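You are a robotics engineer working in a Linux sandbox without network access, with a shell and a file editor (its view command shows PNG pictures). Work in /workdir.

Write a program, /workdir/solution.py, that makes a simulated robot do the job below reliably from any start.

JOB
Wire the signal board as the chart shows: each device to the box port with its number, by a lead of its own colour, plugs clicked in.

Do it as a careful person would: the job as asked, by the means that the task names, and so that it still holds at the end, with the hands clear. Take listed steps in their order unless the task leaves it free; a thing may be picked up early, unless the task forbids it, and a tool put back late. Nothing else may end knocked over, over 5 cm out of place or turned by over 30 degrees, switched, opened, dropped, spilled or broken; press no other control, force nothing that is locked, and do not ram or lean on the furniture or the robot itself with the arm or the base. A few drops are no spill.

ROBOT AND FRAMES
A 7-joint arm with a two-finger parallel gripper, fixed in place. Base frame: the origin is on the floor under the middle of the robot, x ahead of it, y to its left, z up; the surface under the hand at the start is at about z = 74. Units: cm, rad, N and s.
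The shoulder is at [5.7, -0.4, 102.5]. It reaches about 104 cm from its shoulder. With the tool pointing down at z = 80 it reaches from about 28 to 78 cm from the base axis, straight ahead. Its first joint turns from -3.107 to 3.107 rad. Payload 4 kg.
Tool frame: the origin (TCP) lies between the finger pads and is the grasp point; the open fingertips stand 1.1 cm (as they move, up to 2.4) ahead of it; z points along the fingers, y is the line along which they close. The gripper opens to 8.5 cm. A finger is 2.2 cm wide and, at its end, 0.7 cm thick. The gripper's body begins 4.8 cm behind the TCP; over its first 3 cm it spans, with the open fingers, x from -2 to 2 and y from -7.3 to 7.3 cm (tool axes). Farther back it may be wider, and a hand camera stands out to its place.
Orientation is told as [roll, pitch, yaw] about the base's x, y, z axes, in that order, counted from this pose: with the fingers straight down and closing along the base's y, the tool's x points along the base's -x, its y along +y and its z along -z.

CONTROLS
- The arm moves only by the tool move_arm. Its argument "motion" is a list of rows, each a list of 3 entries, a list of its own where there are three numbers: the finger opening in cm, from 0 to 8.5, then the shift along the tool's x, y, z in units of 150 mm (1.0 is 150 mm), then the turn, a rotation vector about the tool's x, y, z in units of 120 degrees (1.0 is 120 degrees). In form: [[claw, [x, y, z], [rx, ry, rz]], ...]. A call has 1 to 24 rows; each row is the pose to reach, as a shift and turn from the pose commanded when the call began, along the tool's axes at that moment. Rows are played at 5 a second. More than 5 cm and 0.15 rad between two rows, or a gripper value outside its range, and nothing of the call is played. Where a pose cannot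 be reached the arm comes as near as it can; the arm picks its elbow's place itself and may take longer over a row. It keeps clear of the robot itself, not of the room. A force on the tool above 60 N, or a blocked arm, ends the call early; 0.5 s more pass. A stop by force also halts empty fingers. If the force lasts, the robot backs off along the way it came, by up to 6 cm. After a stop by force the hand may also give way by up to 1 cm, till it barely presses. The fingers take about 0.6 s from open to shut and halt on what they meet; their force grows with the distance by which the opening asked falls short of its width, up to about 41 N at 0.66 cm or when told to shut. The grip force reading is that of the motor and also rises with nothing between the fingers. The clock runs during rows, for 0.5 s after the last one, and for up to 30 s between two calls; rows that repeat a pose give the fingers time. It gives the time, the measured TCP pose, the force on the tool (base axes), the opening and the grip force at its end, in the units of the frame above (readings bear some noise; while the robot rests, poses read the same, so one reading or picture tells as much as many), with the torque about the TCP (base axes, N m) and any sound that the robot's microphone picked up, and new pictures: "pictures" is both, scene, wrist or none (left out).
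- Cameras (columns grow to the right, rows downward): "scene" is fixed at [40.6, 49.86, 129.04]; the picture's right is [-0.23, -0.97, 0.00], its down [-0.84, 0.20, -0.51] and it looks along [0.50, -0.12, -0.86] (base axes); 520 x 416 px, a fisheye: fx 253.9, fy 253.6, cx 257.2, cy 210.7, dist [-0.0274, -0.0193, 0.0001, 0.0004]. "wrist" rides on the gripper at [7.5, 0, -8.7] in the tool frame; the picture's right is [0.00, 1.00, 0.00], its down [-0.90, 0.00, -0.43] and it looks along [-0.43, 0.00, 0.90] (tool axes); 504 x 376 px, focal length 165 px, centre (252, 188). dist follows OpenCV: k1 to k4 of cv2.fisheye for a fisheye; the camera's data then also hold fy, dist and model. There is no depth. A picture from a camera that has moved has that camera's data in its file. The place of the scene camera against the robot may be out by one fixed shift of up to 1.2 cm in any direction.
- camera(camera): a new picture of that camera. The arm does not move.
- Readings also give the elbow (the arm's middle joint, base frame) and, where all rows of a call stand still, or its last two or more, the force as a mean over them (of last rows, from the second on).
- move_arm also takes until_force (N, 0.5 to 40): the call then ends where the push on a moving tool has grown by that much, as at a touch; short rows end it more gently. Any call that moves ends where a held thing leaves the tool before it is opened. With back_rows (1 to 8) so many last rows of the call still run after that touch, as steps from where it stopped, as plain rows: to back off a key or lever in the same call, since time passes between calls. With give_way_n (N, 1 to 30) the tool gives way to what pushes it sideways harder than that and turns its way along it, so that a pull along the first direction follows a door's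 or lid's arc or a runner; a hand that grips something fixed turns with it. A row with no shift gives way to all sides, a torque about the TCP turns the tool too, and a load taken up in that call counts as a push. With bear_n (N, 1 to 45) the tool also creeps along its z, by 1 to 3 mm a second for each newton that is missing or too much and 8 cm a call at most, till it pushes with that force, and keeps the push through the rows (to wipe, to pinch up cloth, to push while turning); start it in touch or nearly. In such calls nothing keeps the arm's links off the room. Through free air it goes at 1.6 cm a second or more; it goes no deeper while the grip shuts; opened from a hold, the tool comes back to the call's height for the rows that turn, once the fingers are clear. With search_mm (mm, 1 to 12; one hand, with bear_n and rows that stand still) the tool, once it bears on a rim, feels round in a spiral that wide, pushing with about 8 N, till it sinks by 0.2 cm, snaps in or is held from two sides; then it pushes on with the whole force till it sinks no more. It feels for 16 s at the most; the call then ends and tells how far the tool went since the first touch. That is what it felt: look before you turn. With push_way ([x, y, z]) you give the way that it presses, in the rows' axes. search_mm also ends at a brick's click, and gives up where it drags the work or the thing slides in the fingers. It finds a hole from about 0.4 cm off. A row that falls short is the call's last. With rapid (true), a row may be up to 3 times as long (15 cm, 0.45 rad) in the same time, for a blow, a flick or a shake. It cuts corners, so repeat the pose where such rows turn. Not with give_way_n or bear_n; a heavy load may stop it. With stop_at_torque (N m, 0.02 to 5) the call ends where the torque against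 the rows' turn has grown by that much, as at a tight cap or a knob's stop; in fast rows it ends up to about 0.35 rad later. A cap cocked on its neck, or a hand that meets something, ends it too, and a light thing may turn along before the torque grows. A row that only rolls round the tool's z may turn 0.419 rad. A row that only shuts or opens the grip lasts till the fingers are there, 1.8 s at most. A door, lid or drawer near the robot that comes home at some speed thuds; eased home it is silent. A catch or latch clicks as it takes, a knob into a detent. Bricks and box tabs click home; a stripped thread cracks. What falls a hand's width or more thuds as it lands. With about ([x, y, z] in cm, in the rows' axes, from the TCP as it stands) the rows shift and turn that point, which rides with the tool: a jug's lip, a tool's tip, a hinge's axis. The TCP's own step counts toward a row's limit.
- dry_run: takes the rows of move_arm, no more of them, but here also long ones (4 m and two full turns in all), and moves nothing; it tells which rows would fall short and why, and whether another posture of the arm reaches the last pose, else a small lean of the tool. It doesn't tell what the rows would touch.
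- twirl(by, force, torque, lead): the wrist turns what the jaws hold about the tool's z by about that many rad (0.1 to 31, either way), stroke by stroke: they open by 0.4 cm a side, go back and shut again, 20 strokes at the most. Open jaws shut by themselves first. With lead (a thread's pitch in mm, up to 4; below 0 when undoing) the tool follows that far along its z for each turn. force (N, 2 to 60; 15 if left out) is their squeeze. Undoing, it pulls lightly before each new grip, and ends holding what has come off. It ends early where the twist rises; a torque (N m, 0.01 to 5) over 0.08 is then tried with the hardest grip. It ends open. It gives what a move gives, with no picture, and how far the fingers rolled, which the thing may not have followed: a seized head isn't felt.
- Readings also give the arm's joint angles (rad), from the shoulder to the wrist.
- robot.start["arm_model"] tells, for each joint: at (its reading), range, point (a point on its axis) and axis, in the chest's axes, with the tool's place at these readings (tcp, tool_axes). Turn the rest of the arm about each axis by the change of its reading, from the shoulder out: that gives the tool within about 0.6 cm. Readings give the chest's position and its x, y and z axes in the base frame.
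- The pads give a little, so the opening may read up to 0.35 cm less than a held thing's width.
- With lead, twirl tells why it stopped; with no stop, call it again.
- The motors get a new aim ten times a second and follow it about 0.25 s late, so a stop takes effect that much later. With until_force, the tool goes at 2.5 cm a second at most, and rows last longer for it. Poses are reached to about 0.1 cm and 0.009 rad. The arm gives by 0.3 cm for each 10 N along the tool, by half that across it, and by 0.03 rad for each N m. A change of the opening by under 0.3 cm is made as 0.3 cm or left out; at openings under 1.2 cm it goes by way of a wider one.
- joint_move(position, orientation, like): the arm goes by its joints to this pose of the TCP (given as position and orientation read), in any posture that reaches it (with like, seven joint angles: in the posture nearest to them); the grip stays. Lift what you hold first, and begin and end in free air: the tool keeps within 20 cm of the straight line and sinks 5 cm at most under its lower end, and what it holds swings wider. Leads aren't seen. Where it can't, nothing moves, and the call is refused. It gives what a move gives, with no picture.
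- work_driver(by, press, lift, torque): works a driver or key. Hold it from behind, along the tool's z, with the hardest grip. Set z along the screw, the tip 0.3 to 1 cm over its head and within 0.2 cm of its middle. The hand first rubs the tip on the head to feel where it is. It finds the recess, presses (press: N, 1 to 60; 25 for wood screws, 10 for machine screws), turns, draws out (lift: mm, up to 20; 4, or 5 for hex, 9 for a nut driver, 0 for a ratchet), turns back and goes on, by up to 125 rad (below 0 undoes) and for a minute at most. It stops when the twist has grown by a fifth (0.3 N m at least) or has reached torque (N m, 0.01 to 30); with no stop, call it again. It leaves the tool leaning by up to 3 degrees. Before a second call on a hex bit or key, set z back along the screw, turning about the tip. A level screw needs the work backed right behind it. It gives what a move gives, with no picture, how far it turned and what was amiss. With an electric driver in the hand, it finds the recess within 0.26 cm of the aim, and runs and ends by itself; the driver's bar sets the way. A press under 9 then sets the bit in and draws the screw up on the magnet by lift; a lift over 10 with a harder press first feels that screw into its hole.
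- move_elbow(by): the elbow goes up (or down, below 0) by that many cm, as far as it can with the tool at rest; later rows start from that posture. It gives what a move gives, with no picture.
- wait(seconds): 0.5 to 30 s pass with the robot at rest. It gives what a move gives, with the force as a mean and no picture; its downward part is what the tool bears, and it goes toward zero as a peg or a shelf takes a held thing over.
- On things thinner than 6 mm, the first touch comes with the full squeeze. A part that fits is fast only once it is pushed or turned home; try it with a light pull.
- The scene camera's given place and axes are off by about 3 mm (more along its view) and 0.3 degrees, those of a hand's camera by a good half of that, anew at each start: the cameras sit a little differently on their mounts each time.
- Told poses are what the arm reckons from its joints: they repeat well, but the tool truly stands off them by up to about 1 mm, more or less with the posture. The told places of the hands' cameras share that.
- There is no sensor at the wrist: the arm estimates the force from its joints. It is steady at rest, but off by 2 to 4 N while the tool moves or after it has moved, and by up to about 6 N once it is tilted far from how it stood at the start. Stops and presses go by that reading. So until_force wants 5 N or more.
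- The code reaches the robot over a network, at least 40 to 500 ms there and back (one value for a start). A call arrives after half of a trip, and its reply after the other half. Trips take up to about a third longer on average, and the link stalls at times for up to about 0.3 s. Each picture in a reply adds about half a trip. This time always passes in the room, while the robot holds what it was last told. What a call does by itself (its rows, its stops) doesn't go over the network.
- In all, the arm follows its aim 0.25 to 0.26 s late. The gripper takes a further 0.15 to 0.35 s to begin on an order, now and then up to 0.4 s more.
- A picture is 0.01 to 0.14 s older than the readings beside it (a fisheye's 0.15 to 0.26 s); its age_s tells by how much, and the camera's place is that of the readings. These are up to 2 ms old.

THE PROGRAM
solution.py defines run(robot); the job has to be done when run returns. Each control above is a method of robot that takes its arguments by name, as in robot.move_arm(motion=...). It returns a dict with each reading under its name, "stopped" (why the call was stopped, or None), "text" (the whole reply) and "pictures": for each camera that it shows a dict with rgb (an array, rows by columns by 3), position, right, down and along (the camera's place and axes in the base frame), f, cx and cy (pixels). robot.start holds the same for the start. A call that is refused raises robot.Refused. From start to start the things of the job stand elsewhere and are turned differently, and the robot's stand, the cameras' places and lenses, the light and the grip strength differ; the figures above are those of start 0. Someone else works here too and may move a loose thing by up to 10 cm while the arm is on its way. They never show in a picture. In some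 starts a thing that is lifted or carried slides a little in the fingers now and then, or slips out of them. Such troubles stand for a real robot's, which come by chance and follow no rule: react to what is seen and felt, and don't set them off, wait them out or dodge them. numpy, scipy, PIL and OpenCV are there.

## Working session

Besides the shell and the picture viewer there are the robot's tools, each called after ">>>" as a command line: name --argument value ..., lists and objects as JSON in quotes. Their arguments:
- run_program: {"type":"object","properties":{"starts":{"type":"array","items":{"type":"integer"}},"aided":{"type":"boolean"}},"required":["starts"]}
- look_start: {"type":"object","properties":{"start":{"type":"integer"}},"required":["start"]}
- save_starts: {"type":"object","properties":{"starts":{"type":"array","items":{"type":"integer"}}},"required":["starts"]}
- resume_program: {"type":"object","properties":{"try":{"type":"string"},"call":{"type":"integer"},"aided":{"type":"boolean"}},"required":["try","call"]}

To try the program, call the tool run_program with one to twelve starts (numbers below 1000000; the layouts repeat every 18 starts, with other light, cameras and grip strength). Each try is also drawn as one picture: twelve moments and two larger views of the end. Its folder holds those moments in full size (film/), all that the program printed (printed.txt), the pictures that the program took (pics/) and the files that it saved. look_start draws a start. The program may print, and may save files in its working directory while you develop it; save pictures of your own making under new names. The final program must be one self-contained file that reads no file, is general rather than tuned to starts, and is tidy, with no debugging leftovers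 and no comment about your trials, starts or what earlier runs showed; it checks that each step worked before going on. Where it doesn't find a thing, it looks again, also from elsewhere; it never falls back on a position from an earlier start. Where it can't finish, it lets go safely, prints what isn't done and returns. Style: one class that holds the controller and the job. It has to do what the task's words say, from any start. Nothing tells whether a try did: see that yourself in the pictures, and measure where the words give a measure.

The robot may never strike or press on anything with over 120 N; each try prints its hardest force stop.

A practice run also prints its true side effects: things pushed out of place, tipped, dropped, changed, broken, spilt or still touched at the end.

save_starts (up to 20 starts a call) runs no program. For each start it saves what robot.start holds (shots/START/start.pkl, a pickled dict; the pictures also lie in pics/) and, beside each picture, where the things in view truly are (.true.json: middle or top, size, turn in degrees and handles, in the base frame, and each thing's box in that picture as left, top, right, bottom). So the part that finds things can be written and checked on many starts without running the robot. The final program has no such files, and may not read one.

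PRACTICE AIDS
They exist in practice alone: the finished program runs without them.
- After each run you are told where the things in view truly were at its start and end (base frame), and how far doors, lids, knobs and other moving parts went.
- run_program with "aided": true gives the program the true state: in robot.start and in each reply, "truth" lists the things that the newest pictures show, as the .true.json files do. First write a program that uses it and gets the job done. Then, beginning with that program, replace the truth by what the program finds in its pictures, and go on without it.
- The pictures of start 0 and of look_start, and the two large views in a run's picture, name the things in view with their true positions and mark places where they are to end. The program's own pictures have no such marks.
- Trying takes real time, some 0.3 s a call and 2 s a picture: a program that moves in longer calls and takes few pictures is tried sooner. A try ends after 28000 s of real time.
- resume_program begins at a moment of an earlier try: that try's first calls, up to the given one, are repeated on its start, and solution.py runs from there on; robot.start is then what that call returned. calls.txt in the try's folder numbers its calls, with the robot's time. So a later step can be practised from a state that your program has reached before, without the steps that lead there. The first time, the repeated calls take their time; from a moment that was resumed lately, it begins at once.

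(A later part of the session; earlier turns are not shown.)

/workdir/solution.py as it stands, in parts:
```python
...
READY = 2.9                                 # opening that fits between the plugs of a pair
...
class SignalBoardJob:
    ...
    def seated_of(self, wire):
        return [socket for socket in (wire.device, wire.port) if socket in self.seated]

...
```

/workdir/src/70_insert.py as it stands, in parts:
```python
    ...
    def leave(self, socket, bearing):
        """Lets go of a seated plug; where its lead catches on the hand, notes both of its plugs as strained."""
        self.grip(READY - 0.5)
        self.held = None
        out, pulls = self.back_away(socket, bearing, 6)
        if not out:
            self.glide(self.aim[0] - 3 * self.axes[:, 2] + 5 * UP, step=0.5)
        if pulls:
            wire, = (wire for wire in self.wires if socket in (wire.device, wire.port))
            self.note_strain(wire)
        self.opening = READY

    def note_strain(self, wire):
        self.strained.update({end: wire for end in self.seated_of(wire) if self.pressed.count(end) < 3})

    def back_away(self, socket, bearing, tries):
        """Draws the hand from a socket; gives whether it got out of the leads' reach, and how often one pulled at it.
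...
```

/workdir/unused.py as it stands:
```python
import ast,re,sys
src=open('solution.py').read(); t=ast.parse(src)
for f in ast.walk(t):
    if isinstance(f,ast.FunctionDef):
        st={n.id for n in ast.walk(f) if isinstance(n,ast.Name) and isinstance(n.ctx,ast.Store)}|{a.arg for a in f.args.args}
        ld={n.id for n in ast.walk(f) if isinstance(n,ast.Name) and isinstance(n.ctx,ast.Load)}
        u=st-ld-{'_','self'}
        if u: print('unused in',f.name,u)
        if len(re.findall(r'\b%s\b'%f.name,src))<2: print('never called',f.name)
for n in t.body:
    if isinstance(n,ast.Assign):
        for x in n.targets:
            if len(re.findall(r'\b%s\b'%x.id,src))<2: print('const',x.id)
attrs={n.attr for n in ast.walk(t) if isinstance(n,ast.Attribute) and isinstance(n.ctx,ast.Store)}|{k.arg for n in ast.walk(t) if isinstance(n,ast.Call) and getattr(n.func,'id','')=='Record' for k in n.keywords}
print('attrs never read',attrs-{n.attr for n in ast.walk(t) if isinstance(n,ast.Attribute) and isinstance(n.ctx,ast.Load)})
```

```bash
cd /workdir; python3 - <<'P'
p='src/70_insert.py'
s=open(p).read()
old='''            self.note_strain(wire)
        self.opening = READY

    def note_strain(self, wire):
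        self.strained.update({end: wire for end in self.seated_of(wire) if self.pressed.count(end) < 3})
'''
new='''            self.strained.update({end: wire for end in self.seated_of(wire) if self.pressed.count(end) < 3})
        self.opening = READY
'''
assert old in s
open(p,'w').write(s.replace(old,new))
P
./build.sh; awk 'length>120' solution.py | wc -l; python3 unused.py; wc -l solution.py; grep -n "trace\|pickle\|open(" solution.py; cat src/20_motion.py
```

```text
0
never called __init__
attrs never read set()
2054 solution.py
    # ---------------------------------------------------------------- motion

    def note(self, reply):
        self.reply = reply
        self.clicked |= "snap" in str(reply.get("heard"))
        self.popped |= "pop" in str(reply.get("heard"))
        self.position = np.array(reply["position"], float)
        self.axes = Rotation.from_euler("xyz", reply["orientation"]).as_matrix() @ TOLD_AXES
        self.joints = np.array(reply["joint angles"], float)

    def play(self, poses, opening=None, **options):
        """Plays poses as rows; False where the arm was stopped or fell short."""
        if opening is not None:
            self.opening = opening
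        for first in range(0, len(poses), 24):
            position, axes = self.aim
            chunk = poses[first:first + 24]
            rows = [[float(self.opening), (axes.T @ (p - position) / 15).tolist(),
                     (axes.T @ turn_between(axes, a) / np.radians(120)).tolist()] for p, a in chunk]
            try:
                self.note(self.robot.move_arm(motion=rows, **options))
            except self.robot.Refused as refusal:
                raise Trouble("a move was refused: %s" % refusal) from None
            if self.reply["stopped"] or "out of reach" in self.reply["text"]:
                self.aim = (self.position, self.axes)
                return False
            self.aim = chunk[-1]
        return True

    def line(self, position, axes=None, step=3.0, start=None):
        """Poses along a straight line from the commanded pose."""
        from_position, from_axes = self.aim if start is None else start
        vector = np.zeros(3) if axes is None else turn_between(from_axes, axes)
        count = int(max(1, np.ceil(length(position - from_position) / step), np.ceil(length(vector) / 0.13)))
        return [(from_position + (position - from_position) * k / count, turn(vector * k / count) @ from_axes)
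                for k in range(1, count + 1)]

    def glide(self, position, axes=None, step=3.0, rest=0, **options):
        poses = self.line(position, axes, step)
        return self.play(poses + poses[-1:] * rest, **options)

    def grip(self, opening):
        self.play([self.aim] * 3, opening=opening)
        return self.reply["grip_width"]

    def station(self, position, axes):
        """A pose as [x, y, z, heading, lean, roll], its heading unwound as the last joint needs it."""
        angles = angles_of(axes)
        away = position - self.arm.point[0]
        azimuth = np.arctan2(away[1], away[0])
        angles[0] = azimuth + wrap(angles[0] - azimuth)
        return np.concatenate([position, angles])

    def here(self):
        station = self.station(*self.aim)
        azimuth = np.arctan2(station[1] - self.arm.point[0, 1], station[0] - self.arm.point[0, 0])
        station[3] += 2 * np.pi * np.round((azimuth + self.joints[6] - station[3]) / (2 * np.pi))
        return station

    @staticmethod
    def spread(stations, count=None, step=4.5):
        """Evenly timed stations along a chain of them, at the speed that rows allow."""
        stations = np.array(stations)
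        legs = np.diff(stations, axis=0)
        rows = np.maximum(length(legs[:, :3]) / step, (length(legs[:, 3:5]) + np.abs(legs[:, 5])) / 0.14) + 1e-6
        if count is None:
            rows = np.ceil(rows - 1e-3) + 1e-6
            count = max(1, int(rows.sum()))
        clock = np.concatenate([[0], np.cumsum(rows)])
        times = np.linspace(0, clock[-1], count + 1)[1:]
        return np.column_stack([np.interp(times, clock, column) for column in stations.T]), clock[-1]

    def rate_routes(self, chains, joints, count=28):
        """Cost of each chain of stations (inf: not possible) and the joint angles at its end."""
        spread = [self.spread(chain, count) for chain in chains]
        stations = np.array([s for s, _ in spread])
        axes = attitude(stations[..., 3:])
        track, sound = self.follow(joints, stations[..., :3], axes)
        cost = np.full(len(chains), np.inf)
        if sound.any():
            points, radii = self.hand_at(stations[sound, :, :3], axes[sound], min(self.opening, READY))
            gap = (np.minimum(self.fixture_gap(points), points[..., 2] - self.table - 0.5) - radii).min(2)
            allowed = np.minimum(1.5, np.minimum(gap[:, :1], gap[:, -1:]) - 0.3)
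            clear = (gap > np.maximum(allowed, 0)).all(1) & (self.arm_gap(track[sound]) > 1).all(1)
            rows = np.array([r for _, r in spread])[sound]
            brush = self.tangle(points, radii).max(2).mean(1) * rows
            awkward = self.awkwardness(track[sound])
            flips = 60 * self.is_flipped(track[sound, -1]) + 12 * ramp(np.abs(track[sound, :, 5]).min(1), 0.3, 0.1)
            cost[sound] = np.where(clear, rows + 8 * brush + 4 * awkward.max(1) + 6 * awkward[:, -1] + flips, np.inf)
        return cost, track[:, -1]

    def raised(self, station, height, pull, upright):
        """The station at that height, drawn towards the robot and stood more upright."""
        out = station.copy()
        out[2] = max(station[2], self.table + height)
        out[:2] -= pull * unit(station[:2] - self.arm.point[0, :2])
        out[4:] *= 1 - upright
        return out

    def eased(self, station, amount):
        """The station with the hand's body leaning towards the robot, the more the farther off it is."""
        away = station[:2] - self.arm.point[0, :2]
        angle = heading_of(away) - station[3]
        return station + amount * ramp(length(away), 45, 62) * np.array([0, 0, 0, 0, np.cos(angle), np.sin(angle)])

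    def routes(self, start, goal):
        """Chains of stations that lead from start to goal, directly or over the top."""
        chains = [[start, goal]]
        for height in (12, 20, 28):
            for pull in (0, 10, 20):
                for upright in (0, 1):
                    ends = [self.raised(s, height, pull * ramp(length(s[:2]), 40, 60), upright) for s in (start, goal)]
                    chains.append([start, ends[0], ends[1], goal])
                    chains.append([start, (ends[0] + ends[1]) / 2, goal])
        return chains

    def play_stations(self, chain, rest=0, step=3.5):
        """Plays a chain of stations; with a plug in hand, smoothed so that its lead does not swing."""
        if self.held is None:
            parts = [self.spread(chain)[0]]
        else:
            stations = np.vstack([chain[0], self.spread(chain, step=step)[0]])
            cuts = np.linspace(0, len(stations) - 1, int(np.ceil((len(stations) - 1) / 19)) + 1).astype(int)
            parts = [sum(stations[np.clip(np.arange(a + 1, b + 5) - lag, a, b)] for lag in range(5)) / 5
                     for a, b in zip(cuts, cuts[1:])]
        parts[-1] = np.vstack([parts[-1]] + [parts[-1][-1:]] * rest)
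        return all(self.play(list(zip(part[:, :3], attitude(part[:, 3:])))) for part in parts)

    def swing(self, position, axes, joints):
        """A joint move in free air to a pose in the given posture."""
        orientation = Rotation.from_matrix(axes @ TOLD_AXES).as_euler("xyz")
        try:
            self.note(self.robot.joint_move(position=position.tolist(), orientation=orientation.tolist(),
                                            like=joints.tolist()))
        except self.robot.Refused:
            return False
        self.aim = (self.position, self.axes)
        return not self.reply["stopped"]

    def raise_elbow(self):
        try:
            self.note(self.robot.move_elbow(by=30))
        except self.robot.Refused:
            return
        self.aim = (self.position, self.axes)

    def take_route(self, plan, rest=1, step=3.5):
        """Plays the best of the chains that plan(here) offers; False if none is possible."""
        if self.held is None and self.is_flipped(self.joints):
            self.take_ready_posture()
        for attempt in range(2):
            chains, extra = plan(self.here())
            cost, ends = self.rate_routes(chains, self.joints)
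            best = int(np.argmin(cost + extra))
            drifted = attempt == 0 and abs(self.joints[2]) > 0.5 and abs(ends[best, 2]) > 0.8
            if np.isfinite(cost[best]) and not drifted:
                if self.play_stations(chains[best], rest, step):
                    self.aim = (self.position, self.axes)
                    return True
                if self.reply["stopped"]:
                    raise Trouble("the hand was stopped on its way: " + self.reply["stopped"])
            self.raise_elbow()
        return False

    def travel(self, position, axes, rest=1):
        """Moves the hand through free air to a pose; False if there is no way."""
        return self.take_route(lambda here: (self.routes(here, self.station(position, axes)), 0), rest)

    def take_ready_posture(self):
        """Brings the arm, from any posture, to the elbow-up one with the camera on the far side."""
        if self.position[2] < self.table + 28:
            self.glide(self.raised(self.here(), 30, 12 * ramp(length(self.position[:2]), 55, 80), 0)[:3])
        for position in (np.array([42.0, 0.5 * self.position[1], self.table + 32]), self.position + 4 * UP):
            for heading in (0.0, np.sign(self.joints[6]) * 1.5):
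                axes = attitude([heading, 0.2, 0])
                joints, awkward = self.postures(position[None], axes[None])
                if np.isfinite(awkward[0]) and self.swing(position, axes, joints[0]):
                    return
        self.raise_elbow()
```

```bash
cd /workdir; cat src/00_head.py; sed -n '1,400p' runs/078_start106/log.txt | tail -n 120 | cut -c1-170
```

```text
"""Wires the signal board: each device to the box port with its number.

Lengths are in cm, angles in rad, forces in N.  The board's frame has its origin
in the socket of the middle device, u towards the box, v to the left and w up.
"""
from types import SimpleNamespace as Record

import cv2
import numpy as np
from scipy.ndimage import map_coordinates
from scipy.optimize import least_squares, linear_sum_assignment
from scipy.spatial.transform import Rotation

UP = np.array([0.0, 0.0, 1.0])
DOWN_AXES = np.diag([1.0, -1.0, -1.0])      # fingers down, camera on the far side
TOLD_AXES = np.diag([-1.0, 1.0, -1.0])      # the pose that orientations are told from

# The board, in its own frame.
SLOTS = 9
PITCH = 4.2
BOARD_HEIGHT = 4.0
PORT_U = 9.1
PORT_LABEL_U = 5.9
DEVICE_LABEL_U = -2.8
LABEL_SIZE = 2.7
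DEVICE_SPAN = (-4.35, 1.6, 1.6)             # from u, to u, half width
BOX_SPAN = (4.25, 10.85, 19.0)
PLATE_SPAN = (-5.9, 11.2, 20.3)

# The chart, which leans back on its stand.
CHART_SIZE = (42.0, 29.7)
CHART_LEAN = np.radians(30)
CHART_TILES = (3.85, 9.5, 19.6)             # from, to along its slope, half width

# A plug along its axis, from the middle of its coloured barrel.
PLUG_RADIUS = 0.8
TIP = 3.1
PIN_LENGTH = 1.0
TAIL = -2.25
BARREL = ((-1.15, 0.8), (1.15, 0.8))        # both rims of each part: place, radius
BOOT = ((TAIL, 0.3), (-1.15, 0.55))
NUT = ((1.15, 0.78), (2.1, 0.78))
PIN = ((2.1, 0.41), (TIP, 0.41))
CABLE = ((-4.0, 0.27), (TAIL, 0.27))
CABLE_PINCHED = 0.47                        # the opening that is read with a cable in the grip
HANGING_LENGTH = 24.0                       # from the hand down to the other plug of a lifted lead
COLOURS = ("yellow", "blue", "red")

# The hand, in the tool frame.
FINGER_END = 2.4
FINGER_HALF_WIDTH = 1.1
BITE = 0.62                                 # how far the fingers reach below a lying plug's axis
GRIP_PLACE = -0.1                           # where along the plug the pads pinch it
USUAL_HOLD = Record(centre=np.array([-0.4, 0.0, 1.85]), way=np.array([np.sin(0.7), 0.0, np.cos(0.7)]))
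PADS = 32
# Ways to pinch a plug: the lean of the fingers against it, whether the camera is over its tail, and a cost.
STEEP = ((50, 0, 0.0), (54, 0, 0.1), (46, 0, 0.3), (42, 0, 0.6), (58, 0, 0.3), (62, 0, 0.6))
SHALLOW = ((-24, 1, 0.0), (-30, 1, 0.4), (-37, 1, 1.0), (50, 0, 2.0), (44, 0, 2.0), (38, 0, 2.2))
ROUGH = tuple((lean, flip, abs(lean) / 115) for lean in (0, -25, 25, 45, 55) for flip in (0, 1))
# Pushes on a plug: the radius of the circle that rocks it, and the force.
PUSHES = ((0, 9), (0, 17), (0, 19), (0.22, 19), (0, 19), (0.32, 20), (0, 20), (0.42, 22))
# Sides, counted from the hand's, from which a pin is slid to a socket that a cable may hover over.
ENTRIES = np.radians([90, -135, -90, 135, 180, 45, -45])
# How far beside its device a lead's free end is stood, at the first try and at later ones.
LANDINGS = (8, 11, 6, 13, 4)
READY = 2.9                                 # opening that fits between the plugs of a pair


class Trouble(Exception):
    """A step did not work out; the message says which."""


def unit(v):
    v = np.asarray(v, float)
    return v / np.maximum(np.linalg.norm(v, axis=-1, keepdims=True), 1e-9)


def length(v):
    return np.linalg.norm(v, axis=-1)


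def wrap(angle):
    return (angle + np.pi) % (2 * np.pi) - np.pi


def level(heading):
    """The level unit vector with this heading."""
    return np.stack([np.cos(heading), np.sin(heading), np.zeros_like(heading)], -1)


def heading_of(v):
    return np.arctan2(v[..., 1], v[..., 0])


def grid(*choices):
    """All combinations of the choices, one array for each."""
    return [a.ravel() for a in np.meshgrid(*choices, indexing="ij")]


def ramp(x, low, high):
    return np.clip((x - low) / (high - low), 0.0, 1.0)


def turn(vector):
    return Rotation.from_rotvec(vector).as_matrix()


def turn_between(start, end):
    """The rotation vector, in base axes, that takes one set of axes to another."""
    return Rotation.from_matrix(end @ np.swapaxes(start, -1, -2)).as_rotvec()


def attitude(angles):
    """Tool axes from [heading of the camera's side, lean of the fingers towards it, roll]."""
    angles = np.asarray(angles, float) * [1, -1, 1]
    flat = Rotation.from_euler("ZYX", angles.reshape(-1, 3)).as_matrix() @ DOWN_AXES
    return flat.reshape(angles.shape[:-1] + (3, 3))


def angles_of(axes):
    return Rotation.from_matrix(axes @ DOWN_AXES).as_euler("ZYX") * [1, -1, 1]


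def axes_from(z, x):
    """Tool axes with this z, and x as near to the given one as it can be."""
    z = unit(z)
    x = unit(x - z * np.dot(x, z))
    return np.column_stack([x, np.cross(z, x), z])


def segment_distance(points, a, b):
    share = np.clip((points - a) @ (b - a) / max(np.dot(b - a, b - a), 1e-9), 0, 1)
    return length(points - a - share[..., None] * (b - a))


def box_distance(points, low, high):
    out = np.maximum(np.asarray(low) - points, points - np.asarray(high))
    return length(np.maximum(out, 0)) + np.minimum(out.max(-1), 0)


def sample(image, pixels):
    """Interpolated values of an image at an array of (column, row) positions."""
    flat = np.asarray(pixels, np.float32).reshape(-1, 2)
    count = len(flat)
    flat = np.concatenate([flat, np.zeros((1024 - count % 1024, 2), np.float32)]).reshape(-1, 1024, 2)
    values = cv2.remap(image, flat, None, cv2.INTER_LINEAR, borderMode=cv2.BORDER_CONSTANT)
    return values.reshape((-1,) + image.shape[2:])[:count].reshape(pixels.shape[:-1] + image.shape[2:])


def correlate(image, pattern, floor):
    """Normalised correlation that stays near zero where the image varies by less than the floor."""
    pattern = (pattern - pattern.mean()) / (pattern.std() * pattern.size)
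    window = np.full(pattern.shape, 1 / pattern.size, np.float32)
    mean, square = (cv2.matchTemplate(i, window, cv2.TM_CCORR) for i in (image, image * image))
    spread = np.sqrt(np.maximum(square - mean * mean, 0) + floor ** 2)
    return cv2.matchTemplate(image, pattern.astype(np.float32), cv2.TM_CCORR) / spread


def peak(score):
    """Row and column of the highest value, to a fraction (None at the border), and that value."""
    row, column = np.unravel_index(np.argmax(score), score.shape)
    top = score[row, column]
    if not (0 < row < score.shape[0] - 1 and 0 < column < score.shape[1] - 1):
        return None, top
    before = np.array([score[row - 1, column], score[row, column - 1]])
    after = np.array([score[row + 1, column], score[row, column + 1]])
    return np.array([row, column]) + (after - before) / (2 * (2 * top - before - after) + 1e-9), top


class SignalBoardJob:
    """The arm's controller and the wiring job."""

    def __init__(self, robot):
        self.robot = robot
        self.board = None
        self.chart = None
        self.table = 74.0
        self.edge = -np.inf
        self.white = np.ones(3, np.float32)
        self.wires = []
        self.sweep = 1
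        self.seated = set()
        self.loose = []
        self.stale = []
        self.misses = []
        self.bad_bearings = []
        self.strained = {}
        self.pressed = []
        self.turned = []
        self.blocked = None
        self.exits = {}
        self.held = None
        self.ground = self.clutter = None
        self.thicket = Record(sockets=set(), depth=None)
        self.clicked = self.popped = False
        self.idle = 0.0
        self.note(robot.start)
        self.aim = (self.position, self.axes)
        self.opening = min(8.5, robot.start["grip_width"])
        self.read_arm_model(robot.start)
        self.read_camera_mount(robot.start["pictures"]["wrist"])

[ 2174  591] closing #58
[ 2176  594] grip 1.55 24.2 [-0.35 -0.02  1.92] [0.64 0.   0.77] 0.0 [145.16 -39.82  -0.  ] #58
[ 2177  597] HEARD pop call 271
[ 2184  608] insertion ('device', 5) 160.0 7.74 #58
[ 2193  621] HANGS 0.88 [-1.25  0.25] [ -9.2 -10.2   2.5] #59
[ 2195  623] hanging #59
[ 2210  651] PECKS ('device', 5) -0.01 [-0.28] [0. 0.] 6 #59
[ 2213  656] PUSH True -0.51/8 -1.10/9 [-0.01  0.02] [0.   0.03] #59
[ 2231  672] measured [ -6.43 -11.74   0.8 ] [-98.57  -0.  ] 0.97 #61
[ 2231  672] FREE END [ -9.2 -10.2] (array([ -6.43, -11.74,   0.8 ]), array([-98.57,  -0.  ]), None) | unseen bend 0 #61
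[ 2238  679] cable -0.02 4.0 -0.25 0.3 inf #63
[ 2238  680] insertion ('device', 5) -150.0 10.99 #63
[ 2249  689] closing #63
[ 2250  693] grip 1.55 23.7 [-0.45  0.03  1.83] [ 0.65 -0.    0.76] 0.0 [-150.26  -40.39   -0.29] #63
[ 2252  696] HEARD pop call 305
[ 2259  711] insertion ('device', 5) -150.0 10.94 #63
[ 2268  726] HANGS 0.74 [1.   0.25] [-7.2  8.8  2.5] #64
[ 2270  728] hanging #64
[ 2285  761] PECKS ('device', 5) 0.09 [-0.42] [0. 0.] 6 #64
[ 2288  768] PUSH True -0.58/10 -1.07/9 [0.   0.02] [0.02 0.  ] #64
[ 2314  802] measured [-2.51  4.51  5.43] [-130.2   -23.15] 0.75 #68
[ 2314  802] FREE END [-7.2  8.8] (array([-2.51,  4.51,  5.43]), array([-130.2 ,  -23.15]), True) | unseen bend 0 #68
[ 2326  814] MET [0.1  0.   0.69] [-0.06 -0.07  1.  ] [-1.5 -2.6  0.3] stopped in row 5: the force on the tool changed by as much as was asked; the commanded pose now lie
[ 2326  814] TROUBLE the fingers met something beside the plug #68
[ 2334  827] measured [-1.13  3.34  4.85] [-49.16   2.24] 0.76 #70
[ 2334  827] FREE END [-2.51  4.51] (array([-1.13,  3.34,  4.85]), array([-49.16,   2.24]), None) | unseen bend 0 #70
[ 2341  834] cable -0.15 7.0 -0.38 0.8 inf #72
[ 2341  835] insertion ('device', 5) 145.0 11.55 #72
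[ 2351  845] closing #72
[ 2352  849] grip 1.55 23.8 [-0.42 -0.01  1.93] [ 0.65 -0.    0.76] 0.0 [144.71 -40.28  -0.23] #72
[ 2353  852] HEARD pop call 351
[ 2361  867] insertion ('device', 5) 145.0 11.44 #72
[ 2369  884] HANGS 0.83 [0.25 1.5 ] [-8.7 -8.2  2.5] #73
[ 2369  884] hanging #73
[ 2384  918] PECKS ('device', 5) 0.11 [-0.33] [0. 0.] 6 #73
[ 2387  925] PUSH True -0.58/7 -1.11/12 [-0.02 -0.01] [-0.   -0.02] #73
[ 2405  950] measured [-6.1  -7.24  1.4 ] [-98.97 -23.85] 0.92 #75
[ 2405  950] FREE END [-8.7 -8.2] (array([-6.1 , -7.24,  1.4 ]), array([-98.97, -23.85]), None) | unseen bend 0 #75
[ 2411  957] cable 0.08 4.0 1.25 1.3 inf #77
[ 2411  957] insertion ('device', 5) -150.0 13.99 #77
[ 2420  966] closing #77
[ 2422  972] grip 1.55 23.5 [-0.43 -0.05  1.91] [ 0.65 -0.    0.76] 0.0 [-150.09  -40.39   -0.11] #77
[ 2423  975] HEARD pop call 383
[ 2431  993] insertion ('device', 5) -150.0 13.93 #77
[ 2440 1010] HANGS 0.85 [ 1.75 -2.75] [-10.2   3.8   2.5] #78
[ 2443 1015] hanging #78
[ 2458 1051] PECKS ('device', 5) 0.08 [-0.26] [0. 0.] 6 #78
[ 2461 1058] PUSH True -0.50/8 -0.70/16 -1.08/12 [-0.01  0.05] [0.02 0.06] #78
[ 2479 1080] measured [-6.3   0.55  0.8 ] [-89.66  -0.  ] 0.91 #80
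[ 2479 1080] FREE END [-10.2   3.8] (array([-6.3 ,  0.55,  0.8 ]), array([-89.66,  -0.  ]), None) | unseen bend 0 #80
[ 2485 1087] cable 0.22 4.75 -0.38 1.3 inf #82
[ 2485 1087] insertion ('device', 5) 145.0 14.55 #82
[ 2496 1097] closing #82
[ 2497 1100] grip 1.55 23.7 [-0.48 -0.02  1.9 ] [ 0.64 -0.    0.77] 0.0 [144.88 -39.76  -0.29] #82
[ 2498 1103] HEARD pop call 418
[ 2506 1117] insertion ('device', 5) 160.0 13.43 #82
[ 2515 1132] HANGS 0.81 [2.25 3.5 ] [-11.7 -15.2   2.5] #83
[ 2518 1136] hanging #83
[ 2533 1169] PECKS ('device', 5) 0.1 [-0.27] [0. 0.] 6 #83
[ 2536 1174] PUSH True -0.53/7 -1.10/8 [-0.01  0.01] [0.01 0.  ] #83
[ 2554 1190] measured [ -6.3 -11.    0.8] [-90.13   0.  ] 0.95 #85
[ 2554 1191] FREE END [-11.7 -15.2] (array([ -6.3, -11. ,   0.8]), array([-90.13,   0.  ]), None) | unseen bend 0 #85
[ 2559 1197] cable 0.08 4.0 -0.62 0.8 inf #87
[ 2559 1197] insertion ('device', 5) 25.0 15.81 #87
[ 2566 1215] closing #87
[ 2567 1223] grip 1.55 23.8 [-0.47 -0.11  1.99] [ 0.64 -0.    0.77] 0.0 [ 24.9  -39.99  -0.11] #87
[ 2568 1227] HEARD pop call 451
[ 2570 1230] insertion ('device', 5) 25.0 15.61 #87
[ 2579 1248] HANGS 0.7 [10.75  2.25] [ -9.2 -10.2   2.5] #88
[ 2584 1256] hanging #88
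[ 2599 1282] PECKS ('device', 5) 0.12 [-0.31] [0. 0.] 6 #88
[ 2602 1291] PUSH True -0.38/7 -0.67/15 -1.12/11 [-0.02 -0.02] [-0.04 -0.05] #88
[ 2610 1310] play failed: [56.27  5.23 89.86] [0.24 1.15 0.15 0.6  0.07 2.05 0.31] ['out of reach, approached as far as the arm can: row 14 (row 14: joint 6 at its end (1
[ 2616 1315] measured [-8.43 -5.33  0.8 ] [-25.83   0.  ] 0.93 #90
[ 2616 1315] FREE END [ -9.2 -10.2] (array([-8.43, -5.33,  0.8 ]), array([-25.83,   0.  ]), False) | unseen bend 0 #90
[ 2625 1325] closing #90
[ 2627 1327] grip 1.55 23.6 [ 0.06 -0.01  1.9 ] [-1.   -0.01 -0.  ] 4.78 [154.5    0.23   0.17] #90
[ 2638 1345] set down [-10.07  -9.31  -2.52] -96.54 0.0 0.74 #90
[ 2644 1353] measured [ -8.35 -10.93   0.8 ] [-29.81   0.  ] 0.94 #92
[ 2644 1354] FREE END [-10.07  -9.31] (array([ -8.35, -10.93,   0.8 ]), array([-29.81,   0.  ]), False) | unseen bend 0 #92
[ 2654 1361] closing #92
[ 2656 1363] grip 1.55 23.6 [ 0.06 -0.01  1.7 ] [-0.98  0.21 -0.  ] 5.9 [138.     0.29   0.  ] #92
[ 2667 1385] set down [-11.95  -1.68  -2.52] -119.79 -0.45 2.55 #92
[ 2672 1392] measured [-10.88  -3.9    0.8 ] [-61.88  -0.  ] 0.91 #94
[ 2672 1392] FREE END [-11.95  -1.68] (array([-10.88,  -3.9 ,   0.8 ]), array([-61.88,  -0.  ]), True) | unseen bend 0 #94
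[ 2684 1407] closing #94
[ 2686 1410] grip 1.55 24.4 [0.39 0.04 2.  ] [-0.86  0.15  0.5 ] -1.66 [109.58 -30.14  -0.4 ] #94
[ 2688 1412] insertion ('port', 7) -155.0 4.63 #94
[ 2714 1469] PECKS ('port', 7) 0.36 [-0.09, 0.02, -0.0, -0.28] [-0.12 -0.21] 6 #94
[ 2723 1482] PUSH True -0.46/8 -0.65/18 -0.68/19 -0.94/17 -1.04/19 [ 0.14 -0.03] [ 0.04 -0.08] #94
[ 2744 1500] measured [  3.27 -10.11   2.51] [-98.04 -18.03] 0.83 #96
[ 2744 1501] FREE END [ -0.  -12.6] (array([  3.27, -10.11,   2.51]), array([-98.04, -18.03]), None) | unseen bend 0 #96
[ 2752 1507] cable -0.14 4.75 3.5 1.3 inf #98
[ 2752 1507] insertion ('port', 8) -90.0 0.39 #98
[ 2761 1512] closing #98
[ 2762 1514] grip 1.55 23.4 [-0.33  0.03  1.89] [0.64 0.   0.77] 0.0 [-89.93 -39.88  -0.  ] #98
[ 2764 1516] HEARD pop call 546
[ 2776 1540] insertion ('device', 7) -145.0 9.72 #98
[ 2785 1556] HANGS 0.23 [10.75  9.  ] [-12.2   0.4   2.5] #99
[ 2789 1563] HANGS 0.17 [6.75 0.5 ] [-12.2   0.4   2.5] #100
[ 2792 1567] TROUBLE the lead's other plug does not hang free #100
[ 2806 1591] set down [  0.1 -45.   -3.2] -100.0 0.0 5.71 #100
[ 2806 1592] insertion ('device', 7) -145.0 9.72 #100
[ 2825 1610] measured [  0.04 -43.57   1.27] [-107.18  -20.8 ] 0.98 #106
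[ 2833 1616] closing #106
[ 2835 1617] grip 1.55 24.2 [-0.53  0.04  1.61] [0.47 0.   0.88] -0.4 [-106.72   41.2    -0.29] #106
[ 2836 1618] insertion ('device', 7) -150.0 9.26 #106
[ 2848 1644] HANGS 0.83 [-5.25 -1.75] [-12.2   0.4   2.5] #107
[ 2852 1652] hanging #107
[ 2872 1712] PECKS ('device', 7) 0.0 [-0.03, -0.02, -0.21] [0.25 0.  ] 6 #107
[ 2876 1722] PUSH True -0.53/8 -1.09/12 [ 0.02 -0.  ] [0.06 0.04] #107
[ 2894 1745] measured [-7.88  2.26  2.45] [-120.76  -49.68] 0.84 #109
[ 2894 1746] FREE END [-12.2   0.4] (array([-7.88,  2.26,  2.45]), array([-120.76,  -49.68]), True) | B( -7.8  14.8  2.4 h-123 p-46) via (3 5 11)(3 15 11) bend 0 #109
[ 2902 1753] closing #109
[ 2904 1754] grip 1.55 23.6 [0.41 0.03 2.19] [-0.86  0.    0.5 ] 3.23 [67.18 20.11 10.31] #109
[ 2905 1756] insertion ('port', 8) -100.0 0.6 #109
[ 2918 1781] PECKS ('port', 8) 0.02 [-0.37] [0. 0.] 6 #109
[ 2922 1790] PUSH True -0.53/6 -0.71/15 -1.11/15 [0.02 0.02] [0.01 0.02] #109
[ 2951 1822] looked #115
[ 2952 1823] END 18
```

```bash
cd /workdir; rm -rf src_079; cp -r src src_079; cp solution.py src_079/final.txt
```

```text
(no output)
```

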